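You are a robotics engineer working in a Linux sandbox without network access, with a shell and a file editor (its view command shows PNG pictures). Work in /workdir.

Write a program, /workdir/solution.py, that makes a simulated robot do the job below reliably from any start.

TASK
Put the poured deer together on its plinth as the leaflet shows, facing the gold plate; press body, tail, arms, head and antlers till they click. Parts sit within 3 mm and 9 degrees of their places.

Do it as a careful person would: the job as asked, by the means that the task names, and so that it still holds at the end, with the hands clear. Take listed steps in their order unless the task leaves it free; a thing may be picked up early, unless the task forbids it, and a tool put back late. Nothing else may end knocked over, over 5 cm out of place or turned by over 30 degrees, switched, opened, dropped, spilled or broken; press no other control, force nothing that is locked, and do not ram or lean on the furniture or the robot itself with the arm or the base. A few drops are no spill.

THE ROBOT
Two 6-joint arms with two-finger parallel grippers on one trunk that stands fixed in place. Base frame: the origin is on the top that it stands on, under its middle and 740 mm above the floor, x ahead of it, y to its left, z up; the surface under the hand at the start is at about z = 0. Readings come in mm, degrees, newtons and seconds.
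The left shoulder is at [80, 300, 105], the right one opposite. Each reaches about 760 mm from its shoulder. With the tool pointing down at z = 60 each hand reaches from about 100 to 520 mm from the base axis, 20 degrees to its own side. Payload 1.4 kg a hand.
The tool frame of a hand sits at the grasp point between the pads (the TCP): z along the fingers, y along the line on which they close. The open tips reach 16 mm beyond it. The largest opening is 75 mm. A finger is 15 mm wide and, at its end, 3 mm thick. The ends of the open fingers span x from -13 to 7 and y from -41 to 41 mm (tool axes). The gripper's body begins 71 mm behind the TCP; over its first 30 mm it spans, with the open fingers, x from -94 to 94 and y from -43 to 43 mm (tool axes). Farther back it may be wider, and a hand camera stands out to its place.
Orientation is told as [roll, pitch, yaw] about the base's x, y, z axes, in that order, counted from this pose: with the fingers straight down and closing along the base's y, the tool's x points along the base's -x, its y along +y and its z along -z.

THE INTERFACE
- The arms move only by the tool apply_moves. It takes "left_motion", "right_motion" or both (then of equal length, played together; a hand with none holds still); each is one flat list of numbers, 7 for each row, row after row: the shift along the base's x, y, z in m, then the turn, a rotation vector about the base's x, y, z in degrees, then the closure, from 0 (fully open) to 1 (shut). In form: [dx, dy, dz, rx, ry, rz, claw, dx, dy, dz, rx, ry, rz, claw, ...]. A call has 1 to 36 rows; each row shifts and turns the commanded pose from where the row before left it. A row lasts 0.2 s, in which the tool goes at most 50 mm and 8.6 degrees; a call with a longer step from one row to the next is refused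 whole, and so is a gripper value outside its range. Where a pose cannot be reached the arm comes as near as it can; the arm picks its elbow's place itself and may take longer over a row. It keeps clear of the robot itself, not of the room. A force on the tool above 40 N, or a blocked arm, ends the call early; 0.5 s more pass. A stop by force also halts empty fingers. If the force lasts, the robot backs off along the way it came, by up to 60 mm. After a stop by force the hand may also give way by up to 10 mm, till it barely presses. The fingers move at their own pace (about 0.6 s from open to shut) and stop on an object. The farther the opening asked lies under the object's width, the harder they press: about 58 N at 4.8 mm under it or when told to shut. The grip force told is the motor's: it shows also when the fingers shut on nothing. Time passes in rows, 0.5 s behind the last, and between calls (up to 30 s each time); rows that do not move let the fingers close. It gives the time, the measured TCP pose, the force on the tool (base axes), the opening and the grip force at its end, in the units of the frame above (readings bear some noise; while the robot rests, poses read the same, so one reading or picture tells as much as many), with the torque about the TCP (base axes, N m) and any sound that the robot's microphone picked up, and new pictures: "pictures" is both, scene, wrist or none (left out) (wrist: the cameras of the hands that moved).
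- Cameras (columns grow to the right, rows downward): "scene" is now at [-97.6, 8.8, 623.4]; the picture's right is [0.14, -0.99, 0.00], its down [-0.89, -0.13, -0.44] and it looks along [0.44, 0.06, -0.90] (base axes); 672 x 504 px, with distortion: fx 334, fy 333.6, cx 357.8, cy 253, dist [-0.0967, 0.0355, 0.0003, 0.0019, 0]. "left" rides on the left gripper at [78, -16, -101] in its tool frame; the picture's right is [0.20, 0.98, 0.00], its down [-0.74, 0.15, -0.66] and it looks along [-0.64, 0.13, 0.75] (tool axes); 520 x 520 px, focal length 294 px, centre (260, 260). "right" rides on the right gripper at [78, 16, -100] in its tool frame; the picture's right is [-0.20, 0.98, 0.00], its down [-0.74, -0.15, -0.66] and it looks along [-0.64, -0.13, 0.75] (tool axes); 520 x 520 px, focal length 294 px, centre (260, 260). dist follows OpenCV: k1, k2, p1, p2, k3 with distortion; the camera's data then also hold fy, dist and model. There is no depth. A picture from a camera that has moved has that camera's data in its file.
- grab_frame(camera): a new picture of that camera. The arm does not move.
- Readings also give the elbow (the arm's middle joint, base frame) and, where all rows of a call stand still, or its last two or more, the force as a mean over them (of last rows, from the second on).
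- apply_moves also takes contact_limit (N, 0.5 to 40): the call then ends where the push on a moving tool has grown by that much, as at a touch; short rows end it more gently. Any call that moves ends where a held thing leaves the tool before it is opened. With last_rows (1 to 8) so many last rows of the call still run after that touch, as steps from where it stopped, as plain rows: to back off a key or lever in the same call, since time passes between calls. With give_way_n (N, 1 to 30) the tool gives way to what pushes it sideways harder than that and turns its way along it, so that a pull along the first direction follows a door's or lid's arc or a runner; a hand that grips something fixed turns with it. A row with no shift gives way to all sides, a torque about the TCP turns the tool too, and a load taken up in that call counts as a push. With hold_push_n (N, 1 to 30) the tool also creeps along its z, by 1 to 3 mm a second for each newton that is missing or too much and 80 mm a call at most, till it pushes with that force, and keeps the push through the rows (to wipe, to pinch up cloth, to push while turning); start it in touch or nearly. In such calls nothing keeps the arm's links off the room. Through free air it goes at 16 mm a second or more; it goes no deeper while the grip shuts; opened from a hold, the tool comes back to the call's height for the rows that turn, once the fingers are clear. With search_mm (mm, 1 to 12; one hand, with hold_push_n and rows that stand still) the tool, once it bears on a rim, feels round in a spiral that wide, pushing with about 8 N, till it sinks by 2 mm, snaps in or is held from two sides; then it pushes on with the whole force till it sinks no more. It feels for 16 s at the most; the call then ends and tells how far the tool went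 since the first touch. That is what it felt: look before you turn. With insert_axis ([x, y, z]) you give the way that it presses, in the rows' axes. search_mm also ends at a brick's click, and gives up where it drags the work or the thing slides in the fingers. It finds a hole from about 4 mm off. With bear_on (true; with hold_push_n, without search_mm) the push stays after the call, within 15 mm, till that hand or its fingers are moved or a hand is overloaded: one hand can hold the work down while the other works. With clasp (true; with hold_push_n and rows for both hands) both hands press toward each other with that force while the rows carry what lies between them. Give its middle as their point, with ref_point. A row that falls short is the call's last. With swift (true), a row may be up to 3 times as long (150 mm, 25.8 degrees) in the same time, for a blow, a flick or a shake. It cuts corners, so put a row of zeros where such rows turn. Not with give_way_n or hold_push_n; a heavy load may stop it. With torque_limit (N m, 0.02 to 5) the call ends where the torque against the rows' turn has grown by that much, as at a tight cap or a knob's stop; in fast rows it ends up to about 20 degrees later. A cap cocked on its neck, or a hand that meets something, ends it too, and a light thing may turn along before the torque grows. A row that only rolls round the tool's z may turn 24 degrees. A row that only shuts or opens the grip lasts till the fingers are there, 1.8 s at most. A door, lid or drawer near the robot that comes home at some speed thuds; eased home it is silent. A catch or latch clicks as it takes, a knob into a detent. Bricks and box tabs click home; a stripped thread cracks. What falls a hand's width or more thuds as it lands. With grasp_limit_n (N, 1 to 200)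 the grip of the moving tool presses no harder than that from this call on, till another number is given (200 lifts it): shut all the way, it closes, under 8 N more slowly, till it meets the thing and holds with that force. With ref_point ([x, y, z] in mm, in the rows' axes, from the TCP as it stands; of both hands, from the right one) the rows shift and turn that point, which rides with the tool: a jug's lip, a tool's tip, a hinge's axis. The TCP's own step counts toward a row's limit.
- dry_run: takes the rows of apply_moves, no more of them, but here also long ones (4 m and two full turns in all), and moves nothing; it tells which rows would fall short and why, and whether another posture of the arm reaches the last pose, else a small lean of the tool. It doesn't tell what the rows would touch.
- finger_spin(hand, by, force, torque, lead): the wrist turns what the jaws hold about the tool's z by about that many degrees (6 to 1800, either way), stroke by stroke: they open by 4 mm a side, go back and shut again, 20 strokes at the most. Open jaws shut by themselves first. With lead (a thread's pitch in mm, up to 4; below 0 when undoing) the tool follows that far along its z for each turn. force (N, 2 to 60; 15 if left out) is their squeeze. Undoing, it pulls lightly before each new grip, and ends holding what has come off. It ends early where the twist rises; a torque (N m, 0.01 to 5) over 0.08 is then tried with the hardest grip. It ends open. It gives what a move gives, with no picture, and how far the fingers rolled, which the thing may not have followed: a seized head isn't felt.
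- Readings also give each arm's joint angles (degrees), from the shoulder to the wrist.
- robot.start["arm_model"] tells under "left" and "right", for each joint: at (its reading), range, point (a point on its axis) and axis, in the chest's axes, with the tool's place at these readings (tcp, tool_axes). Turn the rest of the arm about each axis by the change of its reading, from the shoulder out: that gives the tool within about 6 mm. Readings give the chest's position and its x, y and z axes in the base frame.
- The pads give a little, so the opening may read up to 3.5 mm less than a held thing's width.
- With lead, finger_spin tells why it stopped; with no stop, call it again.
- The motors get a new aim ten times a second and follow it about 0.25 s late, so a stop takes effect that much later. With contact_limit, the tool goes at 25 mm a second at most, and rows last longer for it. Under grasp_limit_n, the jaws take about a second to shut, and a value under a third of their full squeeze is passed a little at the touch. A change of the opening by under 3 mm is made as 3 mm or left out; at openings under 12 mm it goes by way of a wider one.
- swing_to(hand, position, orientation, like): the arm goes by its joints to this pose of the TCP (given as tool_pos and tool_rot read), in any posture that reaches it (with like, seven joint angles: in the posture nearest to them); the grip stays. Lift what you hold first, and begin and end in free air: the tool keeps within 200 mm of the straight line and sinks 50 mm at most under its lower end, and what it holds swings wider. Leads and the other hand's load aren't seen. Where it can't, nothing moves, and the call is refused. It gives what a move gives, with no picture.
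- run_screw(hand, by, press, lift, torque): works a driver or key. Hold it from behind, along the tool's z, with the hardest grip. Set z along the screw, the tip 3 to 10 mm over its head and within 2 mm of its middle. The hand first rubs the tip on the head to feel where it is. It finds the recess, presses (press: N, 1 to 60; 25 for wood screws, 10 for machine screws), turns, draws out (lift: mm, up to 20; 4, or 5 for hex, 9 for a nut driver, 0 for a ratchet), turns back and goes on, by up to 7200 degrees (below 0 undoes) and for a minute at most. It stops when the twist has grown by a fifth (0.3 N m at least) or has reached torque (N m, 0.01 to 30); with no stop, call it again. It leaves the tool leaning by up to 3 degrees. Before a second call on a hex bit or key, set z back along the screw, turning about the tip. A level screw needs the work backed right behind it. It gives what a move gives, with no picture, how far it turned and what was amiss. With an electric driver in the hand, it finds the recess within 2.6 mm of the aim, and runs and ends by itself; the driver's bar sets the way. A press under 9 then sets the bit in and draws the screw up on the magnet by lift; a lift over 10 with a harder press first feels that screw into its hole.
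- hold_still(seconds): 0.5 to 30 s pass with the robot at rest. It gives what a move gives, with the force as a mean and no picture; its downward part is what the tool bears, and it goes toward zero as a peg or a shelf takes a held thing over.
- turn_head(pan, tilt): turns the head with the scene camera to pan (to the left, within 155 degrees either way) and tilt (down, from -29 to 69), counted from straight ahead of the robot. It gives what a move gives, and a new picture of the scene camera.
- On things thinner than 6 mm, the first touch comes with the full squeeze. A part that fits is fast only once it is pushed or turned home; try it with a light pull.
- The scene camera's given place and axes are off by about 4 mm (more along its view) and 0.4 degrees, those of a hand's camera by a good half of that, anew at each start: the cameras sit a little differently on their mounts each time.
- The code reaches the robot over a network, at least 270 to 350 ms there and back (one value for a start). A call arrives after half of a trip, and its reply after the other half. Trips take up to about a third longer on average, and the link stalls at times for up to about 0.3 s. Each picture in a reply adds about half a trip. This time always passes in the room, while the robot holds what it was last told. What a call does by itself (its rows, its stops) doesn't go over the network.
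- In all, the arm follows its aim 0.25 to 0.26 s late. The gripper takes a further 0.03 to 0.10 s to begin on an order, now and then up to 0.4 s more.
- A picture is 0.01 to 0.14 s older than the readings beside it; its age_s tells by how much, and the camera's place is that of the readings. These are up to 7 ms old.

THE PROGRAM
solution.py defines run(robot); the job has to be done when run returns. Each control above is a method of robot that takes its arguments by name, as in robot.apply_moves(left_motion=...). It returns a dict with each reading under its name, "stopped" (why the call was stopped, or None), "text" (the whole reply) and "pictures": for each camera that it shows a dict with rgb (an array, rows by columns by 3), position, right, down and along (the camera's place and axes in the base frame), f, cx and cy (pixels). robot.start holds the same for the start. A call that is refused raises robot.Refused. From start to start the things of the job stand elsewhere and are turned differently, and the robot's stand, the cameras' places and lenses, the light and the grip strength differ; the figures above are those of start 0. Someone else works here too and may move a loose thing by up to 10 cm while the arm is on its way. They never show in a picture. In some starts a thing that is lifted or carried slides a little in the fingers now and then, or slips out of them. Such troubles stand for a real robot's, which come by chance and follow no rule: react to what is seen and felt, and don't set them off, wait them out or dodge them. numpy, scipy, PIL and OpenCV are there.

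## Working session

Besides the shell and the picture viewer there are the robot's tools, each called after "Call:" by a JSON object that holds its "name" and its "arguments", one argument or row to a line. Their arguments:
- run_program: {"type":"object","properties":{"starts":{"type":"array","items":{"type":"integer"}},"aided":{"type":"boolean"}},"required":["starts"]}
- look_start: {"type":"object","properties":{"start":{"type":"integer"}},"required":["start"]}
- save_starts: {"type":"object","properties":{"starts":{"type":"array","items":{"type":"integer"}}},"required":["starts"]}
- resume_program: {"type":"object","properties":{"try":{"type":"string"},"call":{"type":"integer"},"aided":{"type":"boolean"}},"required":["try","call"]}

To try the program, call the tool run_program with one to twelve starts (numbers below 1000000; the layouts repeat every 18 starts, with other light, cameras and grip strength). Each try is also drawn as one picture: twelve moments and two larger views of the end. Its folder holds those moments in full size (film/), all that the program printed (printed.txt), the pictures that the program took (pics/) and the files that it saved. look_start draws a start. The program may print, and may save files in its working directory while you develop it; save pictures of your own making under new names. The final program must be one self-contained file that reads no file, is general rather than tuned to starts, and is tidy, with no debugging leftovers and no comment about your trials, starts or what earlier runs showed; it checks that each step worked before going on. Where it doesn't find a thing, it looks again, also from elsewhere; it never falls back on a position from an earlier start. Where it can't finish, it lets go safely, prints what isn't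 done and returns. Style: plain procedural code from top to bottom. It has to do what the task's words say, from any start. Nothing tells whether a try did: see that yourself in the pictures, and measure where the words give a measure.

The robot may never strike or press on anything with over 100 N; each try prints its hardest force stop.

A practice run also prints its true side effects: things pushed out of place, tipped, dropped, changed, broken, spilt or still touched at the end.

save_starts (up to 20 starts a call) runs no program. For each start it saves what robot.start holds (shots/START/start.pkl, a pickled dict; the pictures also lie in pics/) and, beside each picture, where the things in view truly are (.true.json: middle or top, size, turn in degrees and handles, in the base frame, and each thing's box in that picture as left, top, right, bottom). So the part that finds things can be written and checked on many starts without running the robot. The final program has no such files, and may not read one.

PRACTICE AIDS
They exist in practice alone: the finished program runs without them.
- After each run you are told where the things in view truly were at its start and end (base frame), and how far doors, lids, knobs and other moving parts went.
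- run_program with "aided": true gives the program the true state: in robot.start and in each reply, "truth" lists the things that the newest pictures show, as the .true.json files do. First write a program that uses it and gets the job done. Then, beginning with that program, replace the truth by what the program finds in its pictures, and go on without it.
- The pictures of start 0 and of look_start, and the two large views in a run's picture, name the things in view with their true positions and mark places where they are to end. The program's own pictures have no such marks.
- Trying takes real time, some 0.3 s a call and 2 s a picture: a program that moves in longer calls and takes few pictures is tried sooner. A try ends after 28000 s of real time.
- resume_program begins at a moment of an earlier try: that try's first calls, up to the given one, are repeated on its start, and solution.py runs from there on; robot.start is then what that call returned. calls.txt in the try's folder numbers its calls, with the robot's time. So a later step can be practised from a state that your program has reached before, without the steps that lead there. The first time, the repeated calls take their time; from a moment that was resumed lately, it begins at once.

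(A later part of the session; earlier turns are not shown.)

View /workdir/runs/045_start261/film.png

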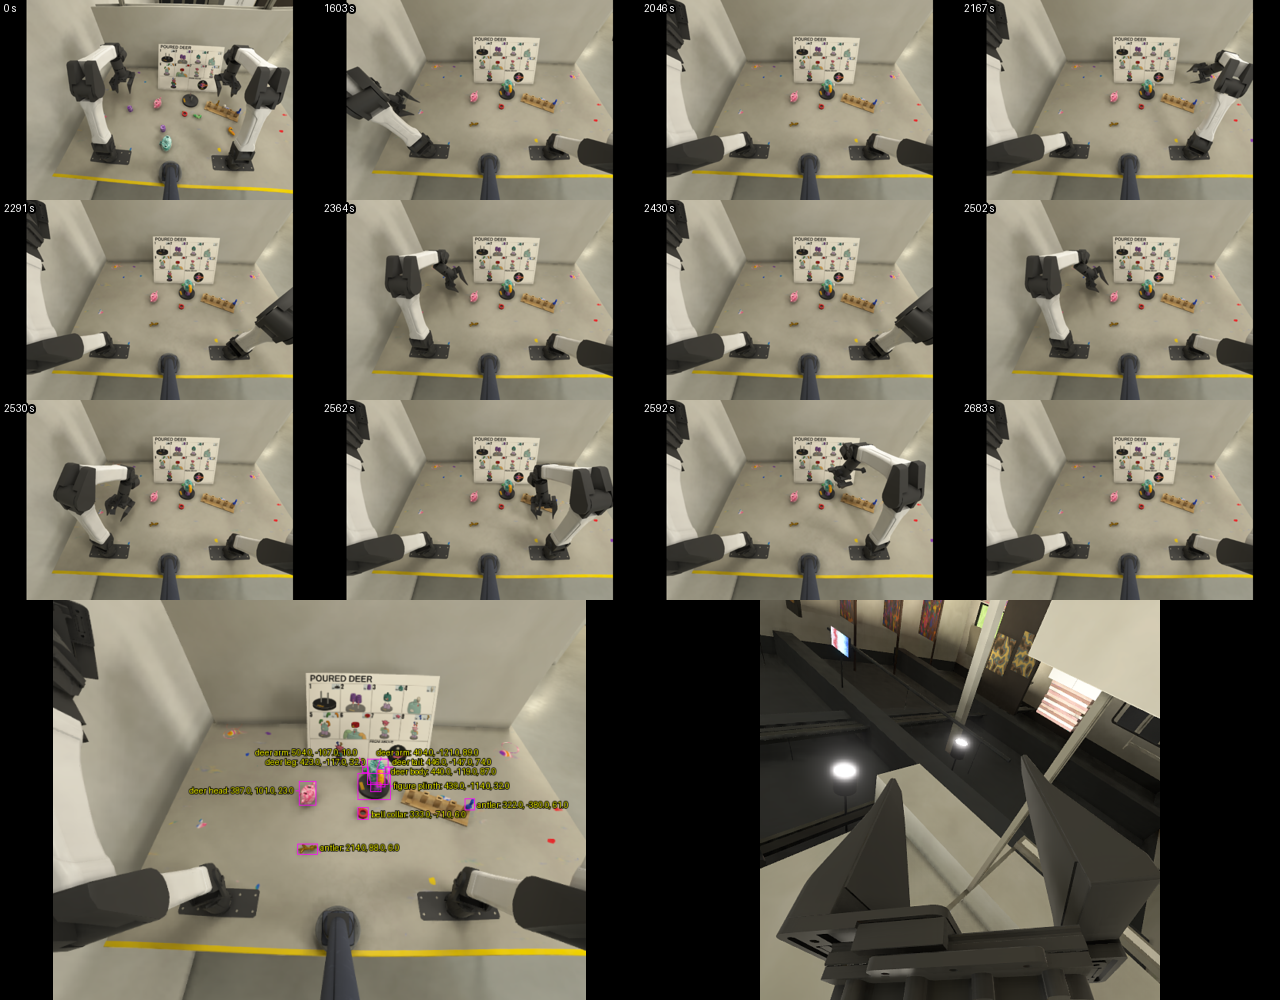

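```bash
cd /workdir; wc -l src/*.py; ls runs | tail -15; grep -n "" runs/045_start261/out.txt | sed -n 1,5p | cut -c1-200
```

```text
   119 src/10_geometry.py
   108 src/15_kinematics.py
   171 src/20_shapes.py
   199 src/30_vision.py
   255 src/40_belief.py
   146 src/50_room.py
   303 src/52_finding.py
    79 src/55_grasps.py
   360 src/60_plans.py
   219 src/70_moves.py
   465 src/75_looking.py
   298 src/80_handling.py
   153 src/90_job.py
  2875 total
039_start257
039_start258
039_start259
045_start1023
045_start1049
045_start246
045_start257
045_start260
045_start261
045_start262
045_start263
045_start264
045_start265
045_start266
045_start267
1:[5] seek plinth
2:[7] look r plin:95 right:89
3:[10] link {('left', 'plinth'): np.float64(0.98), ('right', 'plinth'): np.float64(0.95)}
4:[10] seek orange arm
5:[13] look r right:94 orar:100 blan:90 rack:95
```

```bash
cd /workdir; cat src/90_job.py
```

```text
# ---------------------------------------------------------------- the job

HEAD_TILT = 54  # shows the whole table and the whole leaflet
MOST_SURVEYS, MOST_STEPS, MOST_TROUBLES = 3, 70, 26


def is_home(name):
    if things[name]["on"] != PLACES[name][0]:
        return False
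    aside, high, angle = misfit(name)
    return has_clicked(name) if kind_of(name) in CATCH else aside < 2 and high < 2 and angle < 5


def awaits_press(name):
    return things[name]["on"] == PLACES[name][0] and kind_of(name) in CATCH and sits_in_place(name)


def free_hands(robot):
    """Take both hands out of whatever they are close to."""
    for hand in HANDS:
        drive(robot, hand, [REST] * 3)
    for hand in HANDS:
        name = held_by(hand)
        if name in PLACES and (has_clicked(name) or sits_in_place(name)):
            host, place = PLACES[name]
            place_thing(name, host, place if has_clicked(name) else inverse(pose_of(host)) @ pose_of(name), LET_GO_DOUBT)
            let_go(robot, hand, things[name]["width"])
        elif not name and gaps_to_things(padded(balls_now(hand)[None]), poses_without())[0] < 4:
            back_away(robot, hand)
    for hand in filter(held_by, HANDS):
        q = joints_at(hand, np.array([raised(pose_of(hand), height) for height in range(0, 64, 4)]))
        clear = (free_gaps(hand, q, hands[hand]["width"]) > 6) | (room_at(hand, q) < 2)
        if not clear[0]:
            glide(robot, hand, raised(pose_of(hand), 4 * np.argmax(np.r_[clear, True])), 4)


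def recover(robot, name):
    """After a step has gone wrong: free the hands, and make sure of where the part and its place are."""
    free_hands(robot)
    if has_clicked(name):
        place_thing(name, *PLACES[name], SEATED_DOUBT)
        return
    park(robot, *HANDS)
    for hand in HANDS:
        if not held_by(hand):
            set_opening(robot, hand, OPENING)
    check_table(robot, name if has_fallen(name) else None)
    for thing in dict.fromkeys(("plinth", bottom_of(name))):
        if thing in ("plinth", "rack") and things[thing]["on"] is None and not confirm(robot, thing):
            seek_with_load(robot, thing)
    if things[name]["on"] in HANDS:
        add_doubt(name, HELD_DOUBT)
        if name in look(robot, things[name]["on"]):
            return
        lay_down(robot, things[name]["on"])
    fell_from = things[name].pop("fell_from", None)
    if fell_from is not None and name in PLACES and misfit(name, fell_from)[0] < 5:
        place_thing(name, PLACES[name][0], raised(PLACES[name][1], CATCH.get(kind_of(name), 0)), LET_GO_DOUBT)
    elif fell_from is not None:
        place_thing(name, None, fell_from, FALLEN_DOUBT)
    if things[name]["on"] is None and has_fallen(name) or not confirm(robot, name):
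        things[name]["fallen"] = has_fallen(name) or things[name]["on"] is not None or "lay" in things[name]
        seek(robot, name)


def carry_on(robot, name, plan):
    """Do the first stretch of a plan."""
    holder = things[name]["on"]
    if plan is None and holder in HANDS:
        park(robot, other(holder))
        lay_down(robot, holder)
        seek(robot, name)
    elif plan is None:
        raise Trouble(f"there is no way to take hold of the {name}")
    elif "shift" in plan:
        shove(robot, name, plan)
        raise Trouble(f"the {name} had to be pushed to where it can be taken hold of")
    elif "to" not in plan:
        press_home(robot, name, plan)
    elif holder not in HANDS:
        pick(robot, name, plan)
    elif plan["to"] in HANDS:
        hand_over(robot, name, plan)
    else:
        put(robot, name, plan)


def bring(robot, name):
    """Bring a part home, step by step, planning anew from what is seen after each."""
    shunned, troubles, in_a_row = [], 0, 0
    if kind_of(name) in CATCH:
        things[name]["clicks before"] = belief["clicks"]
    for step in range(MOST_STEPS):
        plan = None
        try:
            if in_a_row:
                recover(robot, name)
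            elif step == 0:
                check_table(robot)
            if is_home(name):
                place_thing(name, PLACES[name][0], PLACES[name][1] if kind_of(name) != "collar" else things[name]["pose"], SEATED_DOUBT)
                return
            plan = plan_press(name, shunned) if awaits_press(name) else plan_carry(name, shunned)
            if things[name]["on"] is None and (plan is None or in_a_row % 4 == 3):
                plan = plan_shove(name, shunned) or plan
            carry_on(robot, name, plan)
            in_a_row = 0
        except Trouble as trouble:
            print(f"{name}: {trouble}")
            shunned, troubles, in_a_row = shunned + [plan] * (plan is not None), troubles + (1 if plan else 3), in_a_row + 1
            if troubles >= MOST_TROUBLES:
                break
    raise Trouble(f"the {name} could not be brought home")


def attempt(step, *arguments):
    """Do a step; where it goes wrong, say so. Tells whether it worked."""
    try:
        step(*arguments)
    except Trouble as trouble:
        print(f"{step.__name__}: {trouble}")
        return False
    return True


def shift_plinth(robot):
    """Move the plinth a little where the arms could hardly build on it as it stands."""
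    plan = plan_plinth()
    if plan and not (attempt(pick, robot, "plinth", plan) and attempt(put, robot, "plinth", plan)):
        recover(robot, "plinth")
        if things["plinth"]["on"] in HANDS:
            put(robot, "plinth", plan)


def withdraw(robot):
    """Put down what the hands still hold and take them out of the way."""
    attempt(free_hands, robot)
    for hand in filter(held_by, HANDS):
        attempt(park, robot, other(hand))
        attempt(lay_down, robot, hand)
    attempt(park, robot, *HANDS)


def run(robot):
    start_belief(robot.start)
    take_in({hand: make_view(robot.start["pictures"][hand]) for hand in HANDS}, HANDS)
    robot.turn_head(pan=0, tilt=HEAD_TILT)
    left = list(PLACES)
    if any(attempt(survey, robot) for _ in range(MOST_SURVEYS)) and attempt(shift_plinth, robot):
        while left and attempt(bring, robot, left[0]):
            left.pop(0)
    withdraw(robot)
    print(f"Not done: {', '.join(left)}." if left else "The deer is put together.")
```

```bash
cd /workdir; cat src/80_handling.py
```

```text
# ---------------------------------------------------------------- handling parts

GRIP_N, FULL_GRIP, TOUCH_N, WIGGLE_N, MOST_N = 40, 200, 5, 6, 35
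PUSHES = (12, 17, 22, 27, 31, 35, 39, 43)
TWISTS = (0, 3, 6, 2, -2, -6, -2, 3, 0)
SEATED_DOUBT = (0.25, 0.25, 0.25, 0.7, 0.7, 1.5)
LET_GO_DOUBT = (1, 1, 1.5, 3, 3, 3)
FEELERS = ((0, 0), (0, 0), (1.2, 0), (-1.2, 0), (0, 1.2), (0, -1.2))


def line_up(robot, hand, name, grasp, cameras):
    """Correct the pose of the open fingers round a part."""
    look(robot, *cameras)
    settle(robot, hand, pose_of(name) @ grasp, 0.7)
    if np.linalg.norm(difference(pose_of(name) @ grasp, pose_of(hand))[:3]) > 3:
        raise Trouble(f"the {hand} hand does not get round the {name}")


def reach_for(robot, hand, name, grasp, width, cameras):
    """Bring the open fingers round a part, steering by pictures."""
    open_in_the_clear(robot, hand, width + 2 * FINGER_GAP)
    add_doubt(bottom_of(name), HELD_DOUBT / 2 if things[name]["on"] in HANDS else MOVED_DOUBT)
    for back in (BACK_OFF + 45, BACK_OFF):
        q = joints_at(hand, backed(pose_of(name) @ grasp, back))
        if back == BACK_OFF or room_at(hand, q) > 3 and free_gaps(hand, q[None], hands[hand]["width"])[0] > 8:
            travel(robot, hand, q)
            expect(look(robot, *cameras), name)
    settle(robot, hand, backed(pose_of(name) @ grasp, BACK_OFF), 1.2)
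    glide(robot, hand, pose_of(name) @ grasp, 7)
    line_up(robot, hand, name, grasp, cameras)


def grip(robot, hand, name, grasp, width):
    """Shut the fingers on a part. Tells whether they feel the width that it has there; else they open again."""
    pose = inverse(pose_of(hand)) @ pose_of(name)
    hands[hand]["closure"] = 1.0
    drive(robot, hand, [REST], grasp_limit_n=GRIP_N)
    if not max(width - 5.5, 2) < hands[hand]["width"] < width + 1.7:
        set_opening(robot, hand, max(width, hands[hand]["width"]) + 2 * FINGER_GAP)
        return False
    place_thing(name, hand, frame((0, -(pose @ grasp)[1, 3], 0)) @ pose, HELD_DOUBT)
    things[name].update(width=width, fallen=False)
    return True


def take_hold(robot, hand, name, grasp, width, cameras):
    """Reach for a part and grip it, a second time where the hand has crept off as the fingers shut."""
    reach_for(robot, hand, name, grasp, width, cameras)
    aimed = pose_of(hand)
    if grip(robot, hand, name, grasp, width):
        return
    if np.linalg.norm(difference(aimed, pose_of(hand))[:3]) > 1.5:
        add_doubt(bottom_of(name), MOVED_DOUBT / 2)
        line_up(robot, hand, name, grasp, cameras)
        if grip(robot, hand, name, grasp, width):
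            return
    raise Trouble(f"the fingers missed the {name}")


def let_go(robot, hand, width):
    set_opening(robot, hand, width + 2 * FINGER_GAP)
    back_away(robot, hand)


def pick(robot, name, plan):
    hand, lift, stood = plan["hand"], lift_for(name), (things[name]["on"], things[name]["pose"])
    park(robot, other(hand))
    take_hold(robot, hand, name, plan["grasp"], plan["width"], [hand])
    start = pose_of(hand)
    glide(robot, hand, raised(start, lift + 2), 5)
    seen = look(robot, hand)
    if stood[0] == "rack" and "rack" not in seen:
        lower(robot, hand, lambda height: raised(start, height + 5))
        place_thing(name, *stood, LET_GO_DOUBT)
        let_go(robot, hand, plan["width"])
        raise Trouble(f"the rack came up with the {name}")
    expect(seen, name)


def hand_over(robot, name, plan):
    giver, taker = plan["hand"], plan["to"]
    park(robot, taker)
    travel(robot, giver, joints_at(giver, plan["pose"] @ plan["grasp"]))
    take_hold(robot, taker, name, plan["hold"], plan["span"], HANDS)
    let_go(robot, giver, plan["width"])
    expect(look(robot, *HANDS), name)


def hidden_shares(hand, name, rays):
    """For each of the rays, the share of a held part that other things or its hand hide from that side."""
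    points = apply(pose_of(name), skin(name)[::len(skin(name)) // 40])
    sight = points[None, :, None] - rays[:, None, None] * np.arange(3, 90, 3)[:, None]
    sight = np.concatenate([sight, np.zeros(sight.shape[:3] + (1,))], -1).reshape(-1, sight.shape[2], 4)
    gaps = np.minimum(gaps_to_things(sight, poses_without(name), 2), gaps_to_arm(sight, hand, joints_now(hand)[None], hands[hand]["width"]))
    return (gaps < 0).reshape(len(rays), -1).mean(1)


def post_watcher(robot, hand, name, on, poses):
    """Bring the other hand's camera to watch a part from the side while the hand goes through the poses. Gives the cameras."""
    point, own = pose_of(name)[:3, 3] - 4 * UP, pose_of((hand, "camera"))[:3, 3]
    sides = np.array([about(2, azimuth) @ about(1, dip)[:, 0] for azimuth in range(0, 360, 12) for dip in (14, 26, 40, 55)])
    hidden = hidden_shares(hand, name, sides)

    def dislike(rays):
        shunned = 2 * (rays @ unit(point - own)) ** 2 + 1.5 * (rays @ poses[0][:3, 1]) ** 2
        return from_above(22)(rays) + shunned + 5 * hidden[np.argmax(rays @ sides.T, 1)]

    q = viewing_joints(other(hand), point, 150, dislike, [name, on], [joints_at(hand, T) for T in poses])
    if q is None or route(other(hand), q) is None:
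        return [hand]
    travel(robot, other(hand), q)
    return list(HANDS)


def lower(robot, hand, goal):
    """Lower the hand through the poses goal(height) until it meets resistance. Gives the height that is left."""
    level = (pose_of(hand) - goal(0))[2, 3]
    while True:
        target = level - 12 if level > 17 else -6
        reply = drive(robot, hand, steps_along(hand, straight_line(hand, goal(target), 1.5)), contact_limit=TOUCH_N)
        before, level = level, (pose_of(hand) - goal(0))[2, 3]
        if reply["stopped"]:
            return level
        if target < 0 or level > before - 6:
            drive(robot, hand, [np.r_[0, 0, max(level - target - 2, 0), 0, 0, 0]])
            return level


def pressing_pose(hand, T, point, force, give=1):
    """The pose to ask for so that the tool, read at T, presses straight down at its point; with give 0, the pose then read.

    The joints are springs: to press with a force, each is told to go on by as much as that force bends it.
    """
    q = joints_for(hand, T)
    torques = push_torques(hand, q, point)
    return tool_at(hand, q + force * (give * torques / JOINT_SPRINGS + np.r_[0, arm_error(hand)[SAG] * torques[1:5], 0]))


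def lean_on(robot, hand, point, before, after, rows, **options):
    """Go from one state, a pose and a downward force, toward another.

    Gives the reply, the state that was reached, and how far the point then lies from where that state has it.
    """
    way = difference(after[0], before[0])
    states = [(nudged(before[0], share * way), before[1] + share * (after[1] - before[1])) for share in np.linspace(0, 1, rows + 1)]
    reply = drive(robot, hand, steps_through([pressing_pose(hand, T, point, force) for T, force in states]), **options)
    state = states[rows_played(reply, rows)]
    return reply, state, apply(hands[hand]["read"], point) - apply(pressing_pose(hand, state[0], point, state[1], 0), point)


def wiggle(robot, hand, name):
    """Twist a part that sticks at the mouth of its hole to and fro under a light push, until it sinks."""
    start, point = hands[hand]["read"], things[name]["pose"][:3, 3]
    axis, state = frame(apply(start, point)), (start, 0)
    for twist in TWISTS:
        twisted = axis @ standing(0, 0, 0, twist) @ inverse(axis) @ start
        if twist and joint_room(joints_for(hand, twisted)) < 3:
            continue
        reply, state, drift = lean_on(robot, hand, point, state, (twisted, WIGGLE_N), 3)
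        if reply["stopped"]:
            return
        if drift[2] < -2:
            break
    lean_on(robot, hand, point, state, (raised(state[0], min(drift[2], 0)), 0), 3)


def insert(robot, hand, name, goal, level, deep_enough, cameras):
    """Line a held part up over its place by pictures and lower it in; where it sticks, try again a little aside."""
    for feeler in FEELERS:
        aside = frame(pose_of(name)[:3, :2] @ feeler * (1, 1, 0))
        for _ in range(3):
            settle(robot, hand, aside @ goal(level + 3), 0.6)
            expect(look(robot, *cameras), name)
            if np.linalg.norm(difference(aside @ goal(level + 3), pose_of(hand))[:2]) < 1:
                break
        level = lower(robot, hand, lambda height: aside @ goal(height))
        if level > min(deep_enough, 5):
            wiggle(robot, hand, name)
            bottom = raised(pose_of(hand), (goal(0) - pose_of(hand))[2, 3])
            level = lower(robot, hand, lambda height: raised(bottom, height))
        if level < deep_enough:
            return
        add_doubt(name, HELD_DOUBT / 2)
        add_doubt("plinth", MOVED_DOUBT / 2)
    raise Trouble(f"the {name} does not go in")


def press(robot, hand, name):
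    """Press a held part straight down in its place, harder and harder, until it clicks."""
    park(robot, other(hand))
    start, point = hands[hand]["read"], things[name]["pose"][:3, 3]
    state, sunk = (start, 0), 0
    for force in np.unique(np.minimum(PUSHES, hardest_push(hand, joints_for(hand, start), point))):
        reply, state, drift = lean_on(robot, hand, point, state, (raised(start, -sunk), force), 5, grasp_limit_n=FULL_GRIP)
        if reply["stopped"]:
            return
        sunk = np.clip(sunk - drift[2], 0, CATCH[kind_of(name)] + 3)
        if has_clicked(name) or state[1] < force or np.hypot(*drift[:2]) > 6 or np.linalg.norm(reply[hand + "_force"]) > MOST_N:
            break
    lean_on(robot, hand, point, state, (raised(start, -sunk), 2), 10)


def has_clicked(name):
    return belief["clicks"] > things[name].get("clicks before", np.inf)


def leave(robot, hand, name, on, cameras):
    """Let go of a part that has been set down, and see how it stands."""
    width = things[name]["width"]
    add_doubt(name, HELD_DOUBT)
    if on:
        add_doubt(bottom_of(on), MOVED_DOUBT / 2)
    if has_clicked(name):
        place_thing(name, *PLACES[name], SEATED_DOUBT)
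    look(robot, *cameras)
    if not has_clicked(name):
        place_thing(name, on, inverse(pose_of(on)) @ pose_of(name), LET_GO_DOUBT)
    let_go(robot, hand, width)
    add_doubt(bottom_of(name), MOVED_DOUBT / 2)
    seen = look(robot, *cameras)
    if not has_clicked(name):
        expect(seen, name)


def put(robot, name, plan):
    """Set a held part down on the table, in the rack or in its place."""
    hand, on, pose = plan["hand"], plan["to"], plan["pose"]
    mouth = MOUTH[kind_of(name)] if on else 0
    catch = CATCH.get(kind_of(name), 0) if on and on == PLACES[name][0] else 0
    seat = PLACES[name][1] if catch else pose

    def goal(height):
        return raised(pose_of(on) @ seat, height) @ inverse(things[name]["pose"])

    park(robot, other(hand))
    add_doubt(name, HELD_DOUBT / 2)
    if on:
        add_doubt(bottom_of(on), MOVED_DOUBT)
    for height in (mouth + 45, mouth + 7):
        q = joints_at(hand, goal(height))
        if height == mouth + 7 or room_at(hand, q) > 3 and free_gaps(hand, q[None], hands[hand]["width"])[0] > 12:
            travel(robot, hand, q)
            expect(look(robot, hand), name, on)
        lowest = arm_balls(hand, joints_at(hand, goal(catch))[None], hands[hand]["width"])
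        if gaps_to_things(lowest, poses_without(name))[0] < -1:
            raise Trouble(f"the {name} has slid too far in the fingers")
    cameras = [hand]
    if on:
        cameras = post_watcher(robot, hand, name, on, [*map(goal, np.linspace(mouth + 7, 0, 3)), backed(goal(0), BACK_OFF)])
    insert(robot, hand, name, goal, mouth, catch + 2.2 if on else 5, cameras)
    if catch and np.allclose(pose, seat) and not has_clicked(name):
        press(robot, hand, name)
        cameras = [hand]
        if not has_clicked(name) and not (name in look(robot, hand) and sits_in_place(name)):
            raise Trouble(f"the {name} does not go in")
    leave(robot, hand, name, on, cameras)
    if on is None and pose[2, 2] > 0.99:
        place_thing(name, None, standing(*pose_of(name)[:2, 3], 0, heading(pose_of(name)[:3, 0])), table_doubt(name, pose, 2))


def press_home(robot, name, plan):
    """Take a new hold of a part that stands in its place, and press it."""
    hand, host = plan["hand"], things[name]["on"]
    park(robot, other(hand))
    take_hold(robot, hand, name, plan["grasp"], plan["width"], [hand])
    press(robot, hand, name)
    leave(robot, hand, name, host, [hand])
    if not has_clicked(name):
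        raise Trouble(f"the {name} does not click")


def shove(robot, name, plan):
    """Push a part over the table with the fingertips."""
    hand = plan["hand"]
    park(robot, other(hand))
    reach_for(robot, hand, name, plan["grasp"], SHOVING_WIDTH, [hand])
    start = pose_of(hand)
    drive(robot, hand, steps_along(hand, straight_line(hand, frame(plan["shift"]) @ start, 4)), contact_limit=2 * TOUCH_N)
    place_thing(name, None, frame((pose_of(hand) - start)[:3, 3] * (1, 1, 0)) @ pose_of(name), FALLEN_DOUBT)
    things[name]["fallen"] = True
    back_away(robot, hand)


def lay_down(robot, hand):
    """Set what a hand holds down on a clear spot, whichever way up it hangs."""
    name = held_by(hand)
    corners, width = apply(things[name]["pose"], SHAPES[name]["corners"]), things[name]["width"]
    for tilt, spot in product((0, 25, 50), free_spots(name)):
        T = frame((*spot, 0), tool_axes(heading(spot - arm_base(hand)[:2]), tilt))
        T = raised(T, -min(apply(T, corners)[:, 2].min(), apply(T, (0, 0, 16))[2]))
        q = joints_at(hand, np.array([raised(T, LIFT), raised(T, -6), backed(T, BACK_OFF)]))
        if room_at(hand, q).min() > 4 and free_gaps(hand, q[:1], width + 2 * FINGER_GAP)[0] > 8:
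            travel(robot, hand, q[0])
            lower(robot, hand, lambda height: raised(T, height))
            mark_fallen(name)
            let_go(robot, hand, width)
            return
    raise Trouble(f"there is no room to put the {name} down")
```

```bash
cd /workdir; awk -F'[][]' '$2>=440 && $2<=530' runs/045_start261/out.txt | cut -c1-260 | head -90
```

```text
[441] grip green arm [-0.3 -0.1 -0.2  0.1 -0.   0.2] 16.9 14.1
[443] look l coll:90 sele:100 grar:100 plin:100 orar:97 rack:95
[443] plan green arm left to right 10.4 pad [ 22.  -2. -17.] tilt 10  4s
[447] look lr head:79 plin:99 body:95 orar:98 coll:98 grar:93 right:91 blan:93 file:88 sele:96 rack:91
[449] look lr head:78 plin:100 body:95 orar:98 coll:98 grar:95 right:93 file:88 sele:100 rack:90
[452] look lr head:77 plin:99 body:96 orar:98 coll:98 grar:94 right:92 file:88 sele:100 rack:91
[457] grip green arm [ 0.1  0.6 -0.2  0.2 -0.3 -0. ] 19.7 17.4
[460] look lr file:86 sele:95 head:80 left:79 plin:99 body:95 grar:96 orar:93 coll:98 rack:83
[460] plan green arm right to body 13.3 pad [ 5. -0.  7.] tilt 73 19 14s
[463] look r body:89 plin:98 orar:97 grar:82 tail:100
[463] look r body:90 plin:98 orar:97 grar:92 tail:100
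[465] look r body:82 orar:90 plin:100 tail:100 grar:86
[467] look lr rack:82 sele:88 body:87 grar:90 orar:93 plin:99 blan:94 file:96 tail:100
[467] above [ 0.6 -0.4 12.2 -0.1  1.1 -0.5]
[469] down [-0.8  0.3  4.   0.8 -0.7 -0.2] F [-0.3, 0.3, -1.1]
[470] look lr rack:82 sele:88 body:84 grar:80 orar:87 plin:99 file:93 blan:96 tail:100
[470] held green arm 0.80 moved [ 0.2 -0.1  0.2 -0.4 -0.3  0.6]
[473] look lr rack:88 sele:81 right:91 body:82 grar:94 orar:94 plin:100 blan:94 file:89 tail:100
[473] left green arm on body [ 0.  -0.2  2.3 -1.6 -2.8  0.5]
[473] plan green arm right to PRESS 8.4 pad [ 5. -0.  8.] tilt 17  0s
[477] look r right:94 body:85 plin:100 orar:100 grar:95 tail:71
[479] look r right:92 body:91 plin:100 orar:97 tail:72 grar:95
[481] look r right:90 body:91 orar:87 plin:100 tail:71 grar:98
[486] grip green arm [ 0.1 -0.  -1.5 -0.   0.1  0.1] 20.0 18.6
[487]   lean 12 F [1.2, -0.2, 12.5] w 18.6 drift [ 0.6  0.8 -0.8] moved [-0.3  0.  -2.5 -0.6  0.1 -0.2]
[488]   lean 17 F [-1.1, -0.7, 15.8] w 18.6 drift [ 0.2  0.4 -0.8] moved [-1.  -0.7 -3.9 -0.9  0.3 -0. ]
[489]   lean 22 F [-0.1, 0.3, 20.3] w 18.6 drift [ 0.4 -0.3 -0.6] moved [-1.3 -1.8 -5.2 -1.1  0.1  0. ]
[490]   lean 27 F [-0.2, -0.3, 25.5] w 18.6 drift [-0.8 -0.2 -1.6] moved [-2.7 -2.  -7.5 -1.2  0.5  0.1]
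[491]   lean 31 F [-0.8, -1.0, 27.8] w 18.6 drift [-1.  -0.6 -4.1] moved [ -3.   -2.6 -12.1  -1.6   1.3   0.1]
[492]   lean 35 F [-2.2, -0.2, 31.5] w 18.6 drift [-1.8  1.  -3. ] moved [ -4.2  -1.4 -13.4  -1.5   0.9   0.2]
[493]   lean 39 F [-0.1, -0.1, 6.4] w 18.6 drift [3.4 3.1 8.9] moved [ 0.1  0.1 -2.1 -0.5 -0.9  0.4]
[494]   lean 43 F [0.8, 0.8, 6.5] w 18.6 drift [3.2 2.8 3.6] moved [-0.2 -0.4 -2.4 -0.8 -0.2  0.3]
[495]   lean 2 F [-2.1, -0.9, -1.8] w 18.6 drift [58.  32.5 87.1] moved [ 52.4  29.9  84.7   9.8 -19.   -0.4]
[496] look r grar:90
[497]   ~ heard: thud
[499] look r right:90
[499] !! green arm: the green arm is not where it should be
[507] look r file:80 right:94 body:86 plin:87 orar:99 coll:99 sele:63 tail:95
[509] look r right:86 body:91
[511] look r file:100 right:85 body:90 orar:100
[511] seek green arm
[513] clue green arm [528.  -73.6 181.8] None
[527] FALLEN green arm False [ 499.6 -121.1    7.8] up [0.27, 0.13, 0.95] tilt 17 low -11.6 None truth [] 4s
```

```bash
cd /workdir; cat dev/logs.py | head -40; cat src/70_moves.py
```

```text
exec(open('/workdir/dev/base.py').read())
import copy
def load(run,start=''):
    d=glob.glob(f'/workdir/runs/{int(run):03d}_*{start}')[0]
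    L=pickle.load(open(d+'/log.pkl','rb'))
    return L
def restore(s):
    for a,b in zip((things,hands,belief),copy.deepcopy(s)): a.clear(); a.update(b)
def pic(e,h):
    p=dict(e['pics'][h][1]); p['rgb']=cv2.imdecode(p['rgb'],1); return p
def overlay(e,h,which='after',centre=None,half=60,size=520,draw=True):
    restore(e[which]); p=pic(e,h); v=make_view(p)
    im=p['rgb'][:,:,::-1].copy(); x0=y0=0; sc=size/520
    if centre is not None:
        c=apply(inverse(pose_of((h,'camera'))),centre); uv=project(v,c); r=int(min(260,half*v['focal'][0]/c[2]))
        x0,y0=np.clip(np.round(uv).astype(int),-100,620)-r; sc=size/(2*r)
        im=cv2.copyMakeBorder(im,400,400,400,400,0)[y0+400:y0+400+2*r,x0+400:x0+400+2*r]
    im=cv2.resize(im,(size,size),interpolation=cv2.INTER_CUBIC)
    if draw:
        for n,l in seen_outlines(h,v,[n for n in things if n!='leaflet']+list(HANDS)).items():
            for q in l['pixel']: cv2.circle(im,tuple(np.round((q-[x0,y0]+0.5)*sc-0.5).astype(int).tolist()),1 if sc>1.5 else 0,(0,255,255) if n in e['met'] else (0,0,255),-1)
    im=im[::-1,::-1].copy(); cv2.putText(im,f"{e['call']} {h}",(5,15),0,0.5,(255,255,0),1)
    return im
# ---------------------------------------------------------------- moving

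ROW_MM, ROW_DEGREES, MOST_ROWS, OPENING = 36, 7, 36, 75
REST = np.zeros(6)
ABOVE_ALL = 100


class Trouble(Exception):
    """A step did not work as it should."""


def row(hand, step):
    return [float(x) for x in (*np.divide(step[:3], 1000), *step[3:], hands[hand]["closure"])]


def motion(hand, steps):
    return {hand + "_motion": [x for step in steps for x in row(hand, step)]}


def mark_fallen(name):
    """Guess that a part lies on the table under where it was."""
    x, y, _ = middle_of(name, pose_of(name))
    things[name].update(fallen=True, fell_from=pose_of(name))
    place_thing(name, None, standing(x, y) @ rest_pose(name, RESTS[kind_of(name)][0]), np.ones(6))


def play(robot, **order):
    """Play rows, and note what the robot then reads, has heard and still holds."""
    try:
        reply = robot.apply_moves(**order)
    except robot.Refused as refusal:
        raise Trouble(f"a move was refused: {refusal}") from None
    belief["clicks"] += "snap" in str(reply.get("heard"))
    for hand in HANDS:
        hands[hand]["read"], hands[hand]["width"] = read_pose(reply, hand), reply[hand + "_grip_width"]
    for hand in HANDS:
        name = held_by(hand)
        if name and hands[hand]["width"] < 1.5:
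            mark_fallen(name)
            raise Trouble(f"the {name} has slipped out of the {hand} hand")
    return reply


def drive(robot, hand, steps, **options):
    """Play rows that each shift and turn the hand by one of the steps."""
    return play(robot, **motion(hand, steps), **options)


def steps_through(poses):
    return [difference(b, a) for a, b in zip(poses, poses[1:])]


def steps_along(hand, q):
    """The steps from the hand's present pose through the true joint angles q[n]."""
    return steps_through([hands[hand]["read"]] + [reading_at(hand, angles) for angles in q])


def rows_played(reply, count):
    """How many of so many rows were played before one fell short."""
    short_row = re.search(r"out of reach\D*(\d+)", reply["text"])
    return int(short_row[1]) - 1 if short_row else count


def follow(robot, hand, q):
    """Move through the joint angles q[n] in free air. An arm that can't go on draws back a little the way it came."""
    way = [joints_now(hand), *q]
    ends = arm_balls(hand, np.array([way[0], way[-1]]), hands[hand]["width"])
    now, then = gaps_to_things(ends[:, ON_FINGERS:], poses_without(held_by(hand)))
    if then < min(now, 0) - 1:
        raise Trouble(f"there is no room for the {hand} arm")
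    for first in range(0, len(q), MOST_ROWS):
        stretch = q[first:first + MOST_ROWS]
        reply = drive(robot, hand, steps_along(hand, stretch))
        if reply["stopped"]:
            drive(robot, hand, [REST] * 3)
            raise Trouble(f"the {hand} arm stopped on its way: {reply['stopped']}")
        played = rows_played(reply, len(stretch))
        if played < len(stretch) and np.linalg.norm(difference(reading_at(hand, stretch[-1]), hands[hand]["read"])) > 4:
            impasses[hand].append(joints_now(hand))
            drive(robot, hand, steps_along(hand, way[first + played::-1][:4]))
            raise Trouble(f"the {hand} arm can't go on")


def joint_line(hand, a, b, mm, degrees):
    """Joint angles from after a up to b, in even steps no longer than so many mm and degrees at the tool."""
    T = tool_at(hand, np.linspace(a, b, 9))
    shift = np.linalg.norm(np.diff(T[:, :3, 3], axis=0), axis=1).max()
    swing = Rotation.from_matrix(T[1:, :3, :3] @ T[:-1, :3, :3].transpose(0, 2, 1)).magnitude().max()
    return np.linspace(a, b, int(8 * max(shift / mm, np.degrees(swing) / degrees)) + 2)[1:]


def straight_line(hand, T, mm):
    """Joint angles that take the tool straight to T in steps no longer than mm."""
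    start = pose_of(hand)
    way = difference(T, start)
    count = int(max(np.linalg.norm(way[:3]) / mm, np.linalg.norm(way[3:]) / min(mm / 2, ROW_DEGREES))) + 1
    q = joints_at(hand, np.array([nudged(start, way * i / count) for i in range(1, count + 1)]))
    if room_at(hand, q[-1]) < min(room_at(hand, joints_now(hand)), -6):
        raise Trouble(f"the {hand} arm does not reach that far")
    return q


def glide(robot, hand, T, mm=10):
    follow(robot, hand, straight_line(hand, T, mm))


def settle(robot, hand, T, within):
    """Bring the tool to T in spite of the joints' friction, asking less and less where they stick and slip."""
    for attempt in range(12):
        miss = difference(T, pose_of(hand))
        if np.linalg.norm(miss * (1, 1, 0.5, 0.5, 0.5, 0.3)) < within * max(attempt / 3, 1):
            break
        glide(robot, hand, nudged(pose_of(hand), max(1 - attempt / 10, 0.6) * miss), 5)


def set_opening(robot, hand, width):
    closure = float(np.clip(1 - width / OPENING, 0, 1))
    if closure != hands[hand]["closure"]:
        hands[hand]["closure"] = closure
        return drive(robot, hand, [REST])


def way_through(hand, nodes, margin, high):
    """The shortest way from the first node to the second that keeps the margin (mm) wherever its ends allow it, or None.

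    A high way also keeps the fingers above all that someone may have pushed under them, but for a steep rise and descent.
    """
    width = hands[hand]["width"]
    gaps, room, tips = free_gaps(hand, nodes, width), room_at(hand, nodes), tool_at(hand, nodes[:2]) @ FINGERTIPS
    usable = (room > min(room[:2].min() - 0.5, margin / 3)) & (gaps > min(gaps[:2].min() + 2, margin))
    usable[:2] = True
    nodes, gaps, room = nodes[usable], gaps[usable], room[usable]
    lengths = np.linalg.norm((nodes[:, None] - nodes[None]) * (1, 1, 1, 0.6, 0.6, 0.3), axis=-1) + 8

    def too_low(q):
        tip = tool_at(hand, q) @ FINGERTIPS
        floor = (tips[:, 2] + np.linalg.norm(tip[:, None, :2] - tips[:, :2], axis=-1) - 25).min(1)
        return high & (tip[:, 2] < np.minimum(floor, ABOVE_ALL))

    lengths[too_low(nodes)] = np.inf
    clear = set()
    for _ in range(150):
        before = dijkstra(lengths, indices=0, return_predecessors=True)[1]
        if before[1] < 0:
            break
        way = [1]
        while way[0]:
            way.insert(0, before[way[0]])
        for a, b in zip(way, way[1:]):
            if (a, b) not in clear:
                q = joint_line(hand, nodes[a], nodes[b], 7, 2.5)
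                gone = np.arange(1, len(q) + 1)
                needed = np.minimum(np.minimum(gaps[a] + gone, gaps[b] + gone[::-1] - 1) - 1.5, margin)
                cramped = room_at(hand, q).min() < min(room[a], room[b], margin / 2) - 1
                if cramped or too_low(q).any() or (free_gaps(hand, q, width) < needed).any():
                    lengths[a, b] = lengths[b, a] = np.inf
                    break
                clear.add((a, b))
        else:
            return nodes[way]
    return None


def route(hand, goal):
    """The corners of a clear way in joint space from where the arm is to goal, or None."""
    ends, chance = np.array([joints_now(hand), goal]), np.random.default_rng(0)
    nodes = [*ends, PARKED, *chance.uniform((-60, -40, 60, -10, 60, -60), (70, 20, 130, 75, 120, 60), (40, 6))]
    for q in ends:
        T = base_error(hand, arm_error(hand)) @ tool_at(hand, q)
        nodes += [joints_at(hand, raised(backed(T, back), up)) for back, up in ((0, 25), (0, 60), (0, 120), (25, 0), (60, 0), (50, 60))]
        nodes += [q + (0, -lift, bend, 0, 0, 0) for lift, bend in ((8, 0), (20, 0), (20, 15), (40, 25))]
    for margin, high, extra in ((12, not held_by(hand), 0), (12, False, 10), (5, False, 40)):
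        nodes += [q + chance.normal(0, spread, 6) for q in ends for spread in np.linspace(3, 20, extra)]
        corners = way_through(hand, np.array(nodes), margin, high)
        if corners is not None:
            return corners
    return None


def travel(robot, hand, goal):
    """Take the arm to the joint angles goal on a way that is clear of everything."""
    if np.abs(goal - joints_now(hand)).max() < 1:
        return
    corners = route(hand, goal)
    if corners is None:
        raise Trouble(f"no clear way for the {hand} arm")
    rows = []
    for a, b in zip(corners, corners[1:]):
        q = np.vstack([a, joint_line(hand, a, b, ROW_MM, ROW_DEGREES)])
        rows += [0.6 * q[0] + 0.4 * q[1], *(q[:-1] + q[1:])[1:] / 2, 0.2 * q[-2] + 0.8 * q[-1], q[-1]]
    follow(robot, hand, rows)


def open_in_the_clear(robot, hand, width):
    """Change the opening where the fingers can't catch anything by it."""
    widths = np.linspace(hands[hand]["width"], width, 6)
    spots = [joints_now(hand) - (0, lift, 0, 0, 0, 0) for lift in (0, 8, 16, 30)]
    clear = (q for q in spots if room_at(hand, q) > 0 and free_gaps(hand, np.tile(q, (6, 1)), widths).min() > 8)
    travel(robot, hand, next(clear, PARKED))
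    set_opening(robot, hand, width)


def back_away(robot, hand):
    """Draw the fingers straight back until they are clear."""
    backs = np.arange(4, 80, 4)
    q = joints_at(hand, np.array([backed(pose_of(hand), back) for back in backs]))
    gaps = np.where(room_at(hand, q) > 0.5, free_gaps(hand, q, hands[hand]["width"]), -np.inf)
    possible = np.minimum.accumulate(np.where(backs > BACK_OFF, gaps, np.inf)) > 1
    best = np.argmax(np.where(possible, np.minimum(gaps, 13) + 100 * np.minimum(backs, BACK_OFF), -np.inf))
    glide(robot, hand, backed(pose_of(hand), backs[best]), 7)


def park(robot, *arms):
    """Take arms out of the way, in an order in which they get past each other."""
    arms = [hand for hand in arms if np.abs(PARKED - joints_now(hand)).max() > 10]
    if len(arms) == 2 and route(arms[0], PARKED) is None:
        arms.reverse()
    for hand in arms:
        travel(robot, hand, PARKED)
```

```bash
cd /workdir; cat dev/debug.py | head -150; ls runs/045_start261; sed -n '490,499p' runs/045_start261/calls.txt | cut -c1-400
```

```text
# ---- development hooks
import pickle as _pickle, time as _time, copy as _copy, traceback as _tb
np.set_printoptions(precision=1, suppress=True, linewidth=200)
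DBG={'calls':0,'truth':[], 'log':[], 'reply':None,'t0':_time.time()}
_out=open('out.txt','w')
def say(*a): print(f"[{DBG['calls']}]",*a,file=_out,flush=True)
import builtins as _b
def print(*a,**k):
    if 'file' not in k: say('!!',*a)
    _b.print(*a,**k)
class _Spy:
    def __init__(s,robot): s._r=robot; s.start=robot.start; s.Refused=robot.Refused
    def __getattr__(s,k):
        f=getattr(s._r,k)
        def g(**kw):
            r=f(**kw); DBG['calls']+=1
            if k=='apply_moves': DBG['reply']=r
            DBG.setdefault('moves',[]).append((DBG['calls'],k,kw,{a:b for a,b in r.items() if a not in ('pictures',)}))
            if r.get('truth'): DBG['truth']=r['truth']
            for c,p in (r.get('pictures') or {}).items(): DBG.setdefault('pics',{})[c]=(DBG['calls'],{a:(cv2.imencode('.png',b)[1] if a=='rgb' else b) for a,b in p.items()})
            extra=[l for l in r['text'].split('\n') if not l.startswith(('truth','The true','picture','left_','right_','time_s','chest','head pan','left joints','right joints','stops so far')) and l.strip()]
            txt=' | '.join(extra).replace('the force on the tool changed by as much as was asked; the commanded pose now lies on the row\'s line, as far along as the tool got','touch')
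            if k!='grab_frame' and txt : say('  ~',txt[:200])
            return r
        return g
def snapshot(): return _copy.deepcopy((things,hands,belief))
def restore(s):
    for a,b in zip((things,hands,belief),_copy.deepcopy(s)): a.clear(); a.update(b)
def short(n): return n if n in HANDS else ''.join(w[:2] for w in n.split()) if ' ' in n else n[:4]
def _slim(s):
    s[2]['cov']=s[2]['cov'].astype(np.float64); return s
def hook(name,before=None,after=None):
    f=globals()[name]
    def g(*a,**k):
        x=before(*a,**k) if before else None
        r=f(*a,**k)
        if after: after(r,x,*a,**k)
        return r
    g.__name__=name; globals()[name]=g
def _after_study(met,before,views,*a,**k):
    if DBG.get('replay') or a: return
    DBG['log'].append({'call':DBG['calls'],'pics':{h:DBG['pics'][h] for h in views},'before':before,'after':snapshot(),'truth':DBG['truth'],'met':met})
    say('look',''.join(h[0] for h in views),' '.join(f'{short(n)}:{100*s.mean():.0f}' for n,s in met.items() if len(s)))
hook('study',lambda *a,**k:snapshot(),_after_study)
def _plan(p,t,name,shunned):
    if p is None: say('plan',name,None); return
    tilt=lambda P:int(angle_between((P@p['grasp'])[:3,2],-UP))
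    say('plan',name,p['hand'],'to',p.get('to','PRESS'),round(p['cost'],1),'pad',apply(p['grasp'],(-1,0,9)).round(0),'tilt',tilt(pose_of(name)),
        tilt(pose_of(p['to'])@p['pose']) if p.get('to','left') not in HANDS else '',f'{_time.process_time()-t:.0f}s')
for _n in ('plan_carry','plan_press'): hook(_n,lambda *a:_time.process_time(),_plan)
hook('plan_shove',None,lambda p,x,name,shunned:say('plan_shove',name,p and (p['hand'],p['shift'],round(p['cost'],1))))
def _F(hand): return DBG['reply'].get(hand+'_force')
hook('lower',lambda robot,hand,goal:say('above',difference(pose_of(hand),goal(0))),lambda r,x,robot,hand,goal:say('down',difference(pose_of(hand),goal(0)),'F',_F(hand)))
hook('grip',lambda robot,hand,name,grasp,width:difference(pose_of(hand),pose_of(name)@grasp),lambda r,x,robot,hand,name,grasp,width:say('grip',name,x,round(width,1),hands[hand]['width']))
def _after_lean(r,x,robot,hand,point,before,after,rows,**k):
    say('  lean',round(float(after[1])),'F',r[0].get(hand+'_force'),'w',hands[hand]['width'],'drift',r[2],'moved',difference(pose_of(hand),DBG['p0']))
hook('lean_on',None,_after_lean)
for _n in ('press','wiggle'): hook(_n,lambda robot,hand,name:DBG.update(p0=pose_of(hand)))
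def _after_take(met,x,views,names):
    if len(names)==1 and len(views)==2 and 'link_arms' in [f.name for f in _tb.extract_stack()]:
        DBG['log'].append({'call':DBG['calls'],'pics':{h:DBG['pics'][h] for h in views},'before':x,'after':snapshot(),'truth':DBG['truth'],'met':met})
        say('link',{k:round(v.mean(),2) for k,v in met.items()})
hook('take_in',lambda *a:snapshot(),_after_take)
hook('leave',None,lambda r,x,robot,hand,name,on,c:say('left',name,'on',on,difference(things[name]['pose'],PLACES[name][1]) if name in PLACES and on==PLACES[name][0] else ''))
hook('inspect_in_rack',None,lambda r,x,robot,name:say('rack',name,r,things[name]['pose'][:3,3],turn_vector(things[name]['pose'])))
hook('seek',lambda robot,name:say('seek',name))
def _slid(r,x,views):
    for n,T in x.items():
        d=difference(things[n]['pose'],T)
        if share_of(r,n)<0.8 or np.linalg.norm(d)>6: say('held',n,'%.2f'%share_of(r,n),'moved',d)
hook('study_with_loads',lambda views:{held_by(h):things[held_by(h)]['pose'].copy() for h in views if held_by(h)},_slid)

def _scene(v,x,robot): DBG.setdefault('scenes',[]).append((DBG['calls'],snapshot(),DBG['pics']['scene'][1]))
hook('scene_view',None,_scene)
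def _pre_again(before,views,name,pose): DBG['replay']=True
def _post_again(r,x,before,views,name,pose):
    DBG['replay']=False; say('  again',name,r[0].round(2).tolist(),'up',pose_of(name)[2,:3].round(2).tolist(),'moved',difference(pose_of(name),pose))
hook('study_again',_pre_again,_post_again)
def _hv(views,x,robot,*c):
    if {'inspect_fallen','clues'}&{f.name for f in _tb.extract_stack()}:
        DBG['log'].append({'call':DBG['calls'],'pics':{h:DBG['pics'][h] for h in views},'before':snapshot(),'after':snapshot(),'truth':DBG['truth'],'met':{},'fallen':True})
hook('hand_views',None,_hv)
hook('settle_on_pose',None,lambda r,x,before,views,name:say('  settled',len(views),'fit %.2f lead %.2f'%r))
hook('bore_vote',None,lambda r,x,view,T:say('  bore %.2f'%r))
def _pre_fallen(robot,name,clue): say('clue',name,middle_of(name,pose_of(name)),None if clue is None else clue.get('hand','scene')); return _time.process_time()
def _after_fallen(r,t,robot,name,clue):
    tr=[(x['centre'],x.get('tilt'),x.get('yaw')) for x in DBG['truth'] if kind_of(name) in x['name'] and np.linalg.norm(np.array(x['centre'])-middle_of(name,pose_of(name)))<40]
    say('FALLEN',name,r,middle_of(name,pose_of(name)),'up',pose_of(name)[2,:3].round(2).tolist(),'tilt',int(angle_between(pose_of(name)[:3,2],UP)),'low',round(apply(pose_of(name),SHAPES[name]['corners'])[:,2].min(),1),things[name]['on'],'truth',tr,f'{_time.process_time()-t:.0f}s')
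hook('inspect_fallen',_pre_fallen,_after_fallen)
def dump():
    _pickle.dump(DBG['log'],open('log.pkl','wb'))
    _pickle.dump(DBG['moves'],open('moves.pkl','wb'))
    _pickle.dump(DBG.get('scenes'),open('scenes.pkl','wb'))
    say('real time',int(_time.time()-DBG['t0']),'cpu',int(_time.process_time()),'MB',__import__('resource').getrusage(0).ru_maxrss//1024)
calls.txt
film
film.png
log.pkl
moves.pkl
out.txt
pics
printed.txt
scenes.pkl
solution.py
490 1471.0 s apply_moves
491 1472.9 s apply_moves
492 1474.9 s apply_moves
493 1477.2 s apply_moves
494 1479.1 s apply_moves
495 1482.2 s apply_moves
496 1483.2 s apply_moves
497 1486.8 s apply_moves
498 1488.4 s apply_moves
499 1489.5 s apply_moves
```

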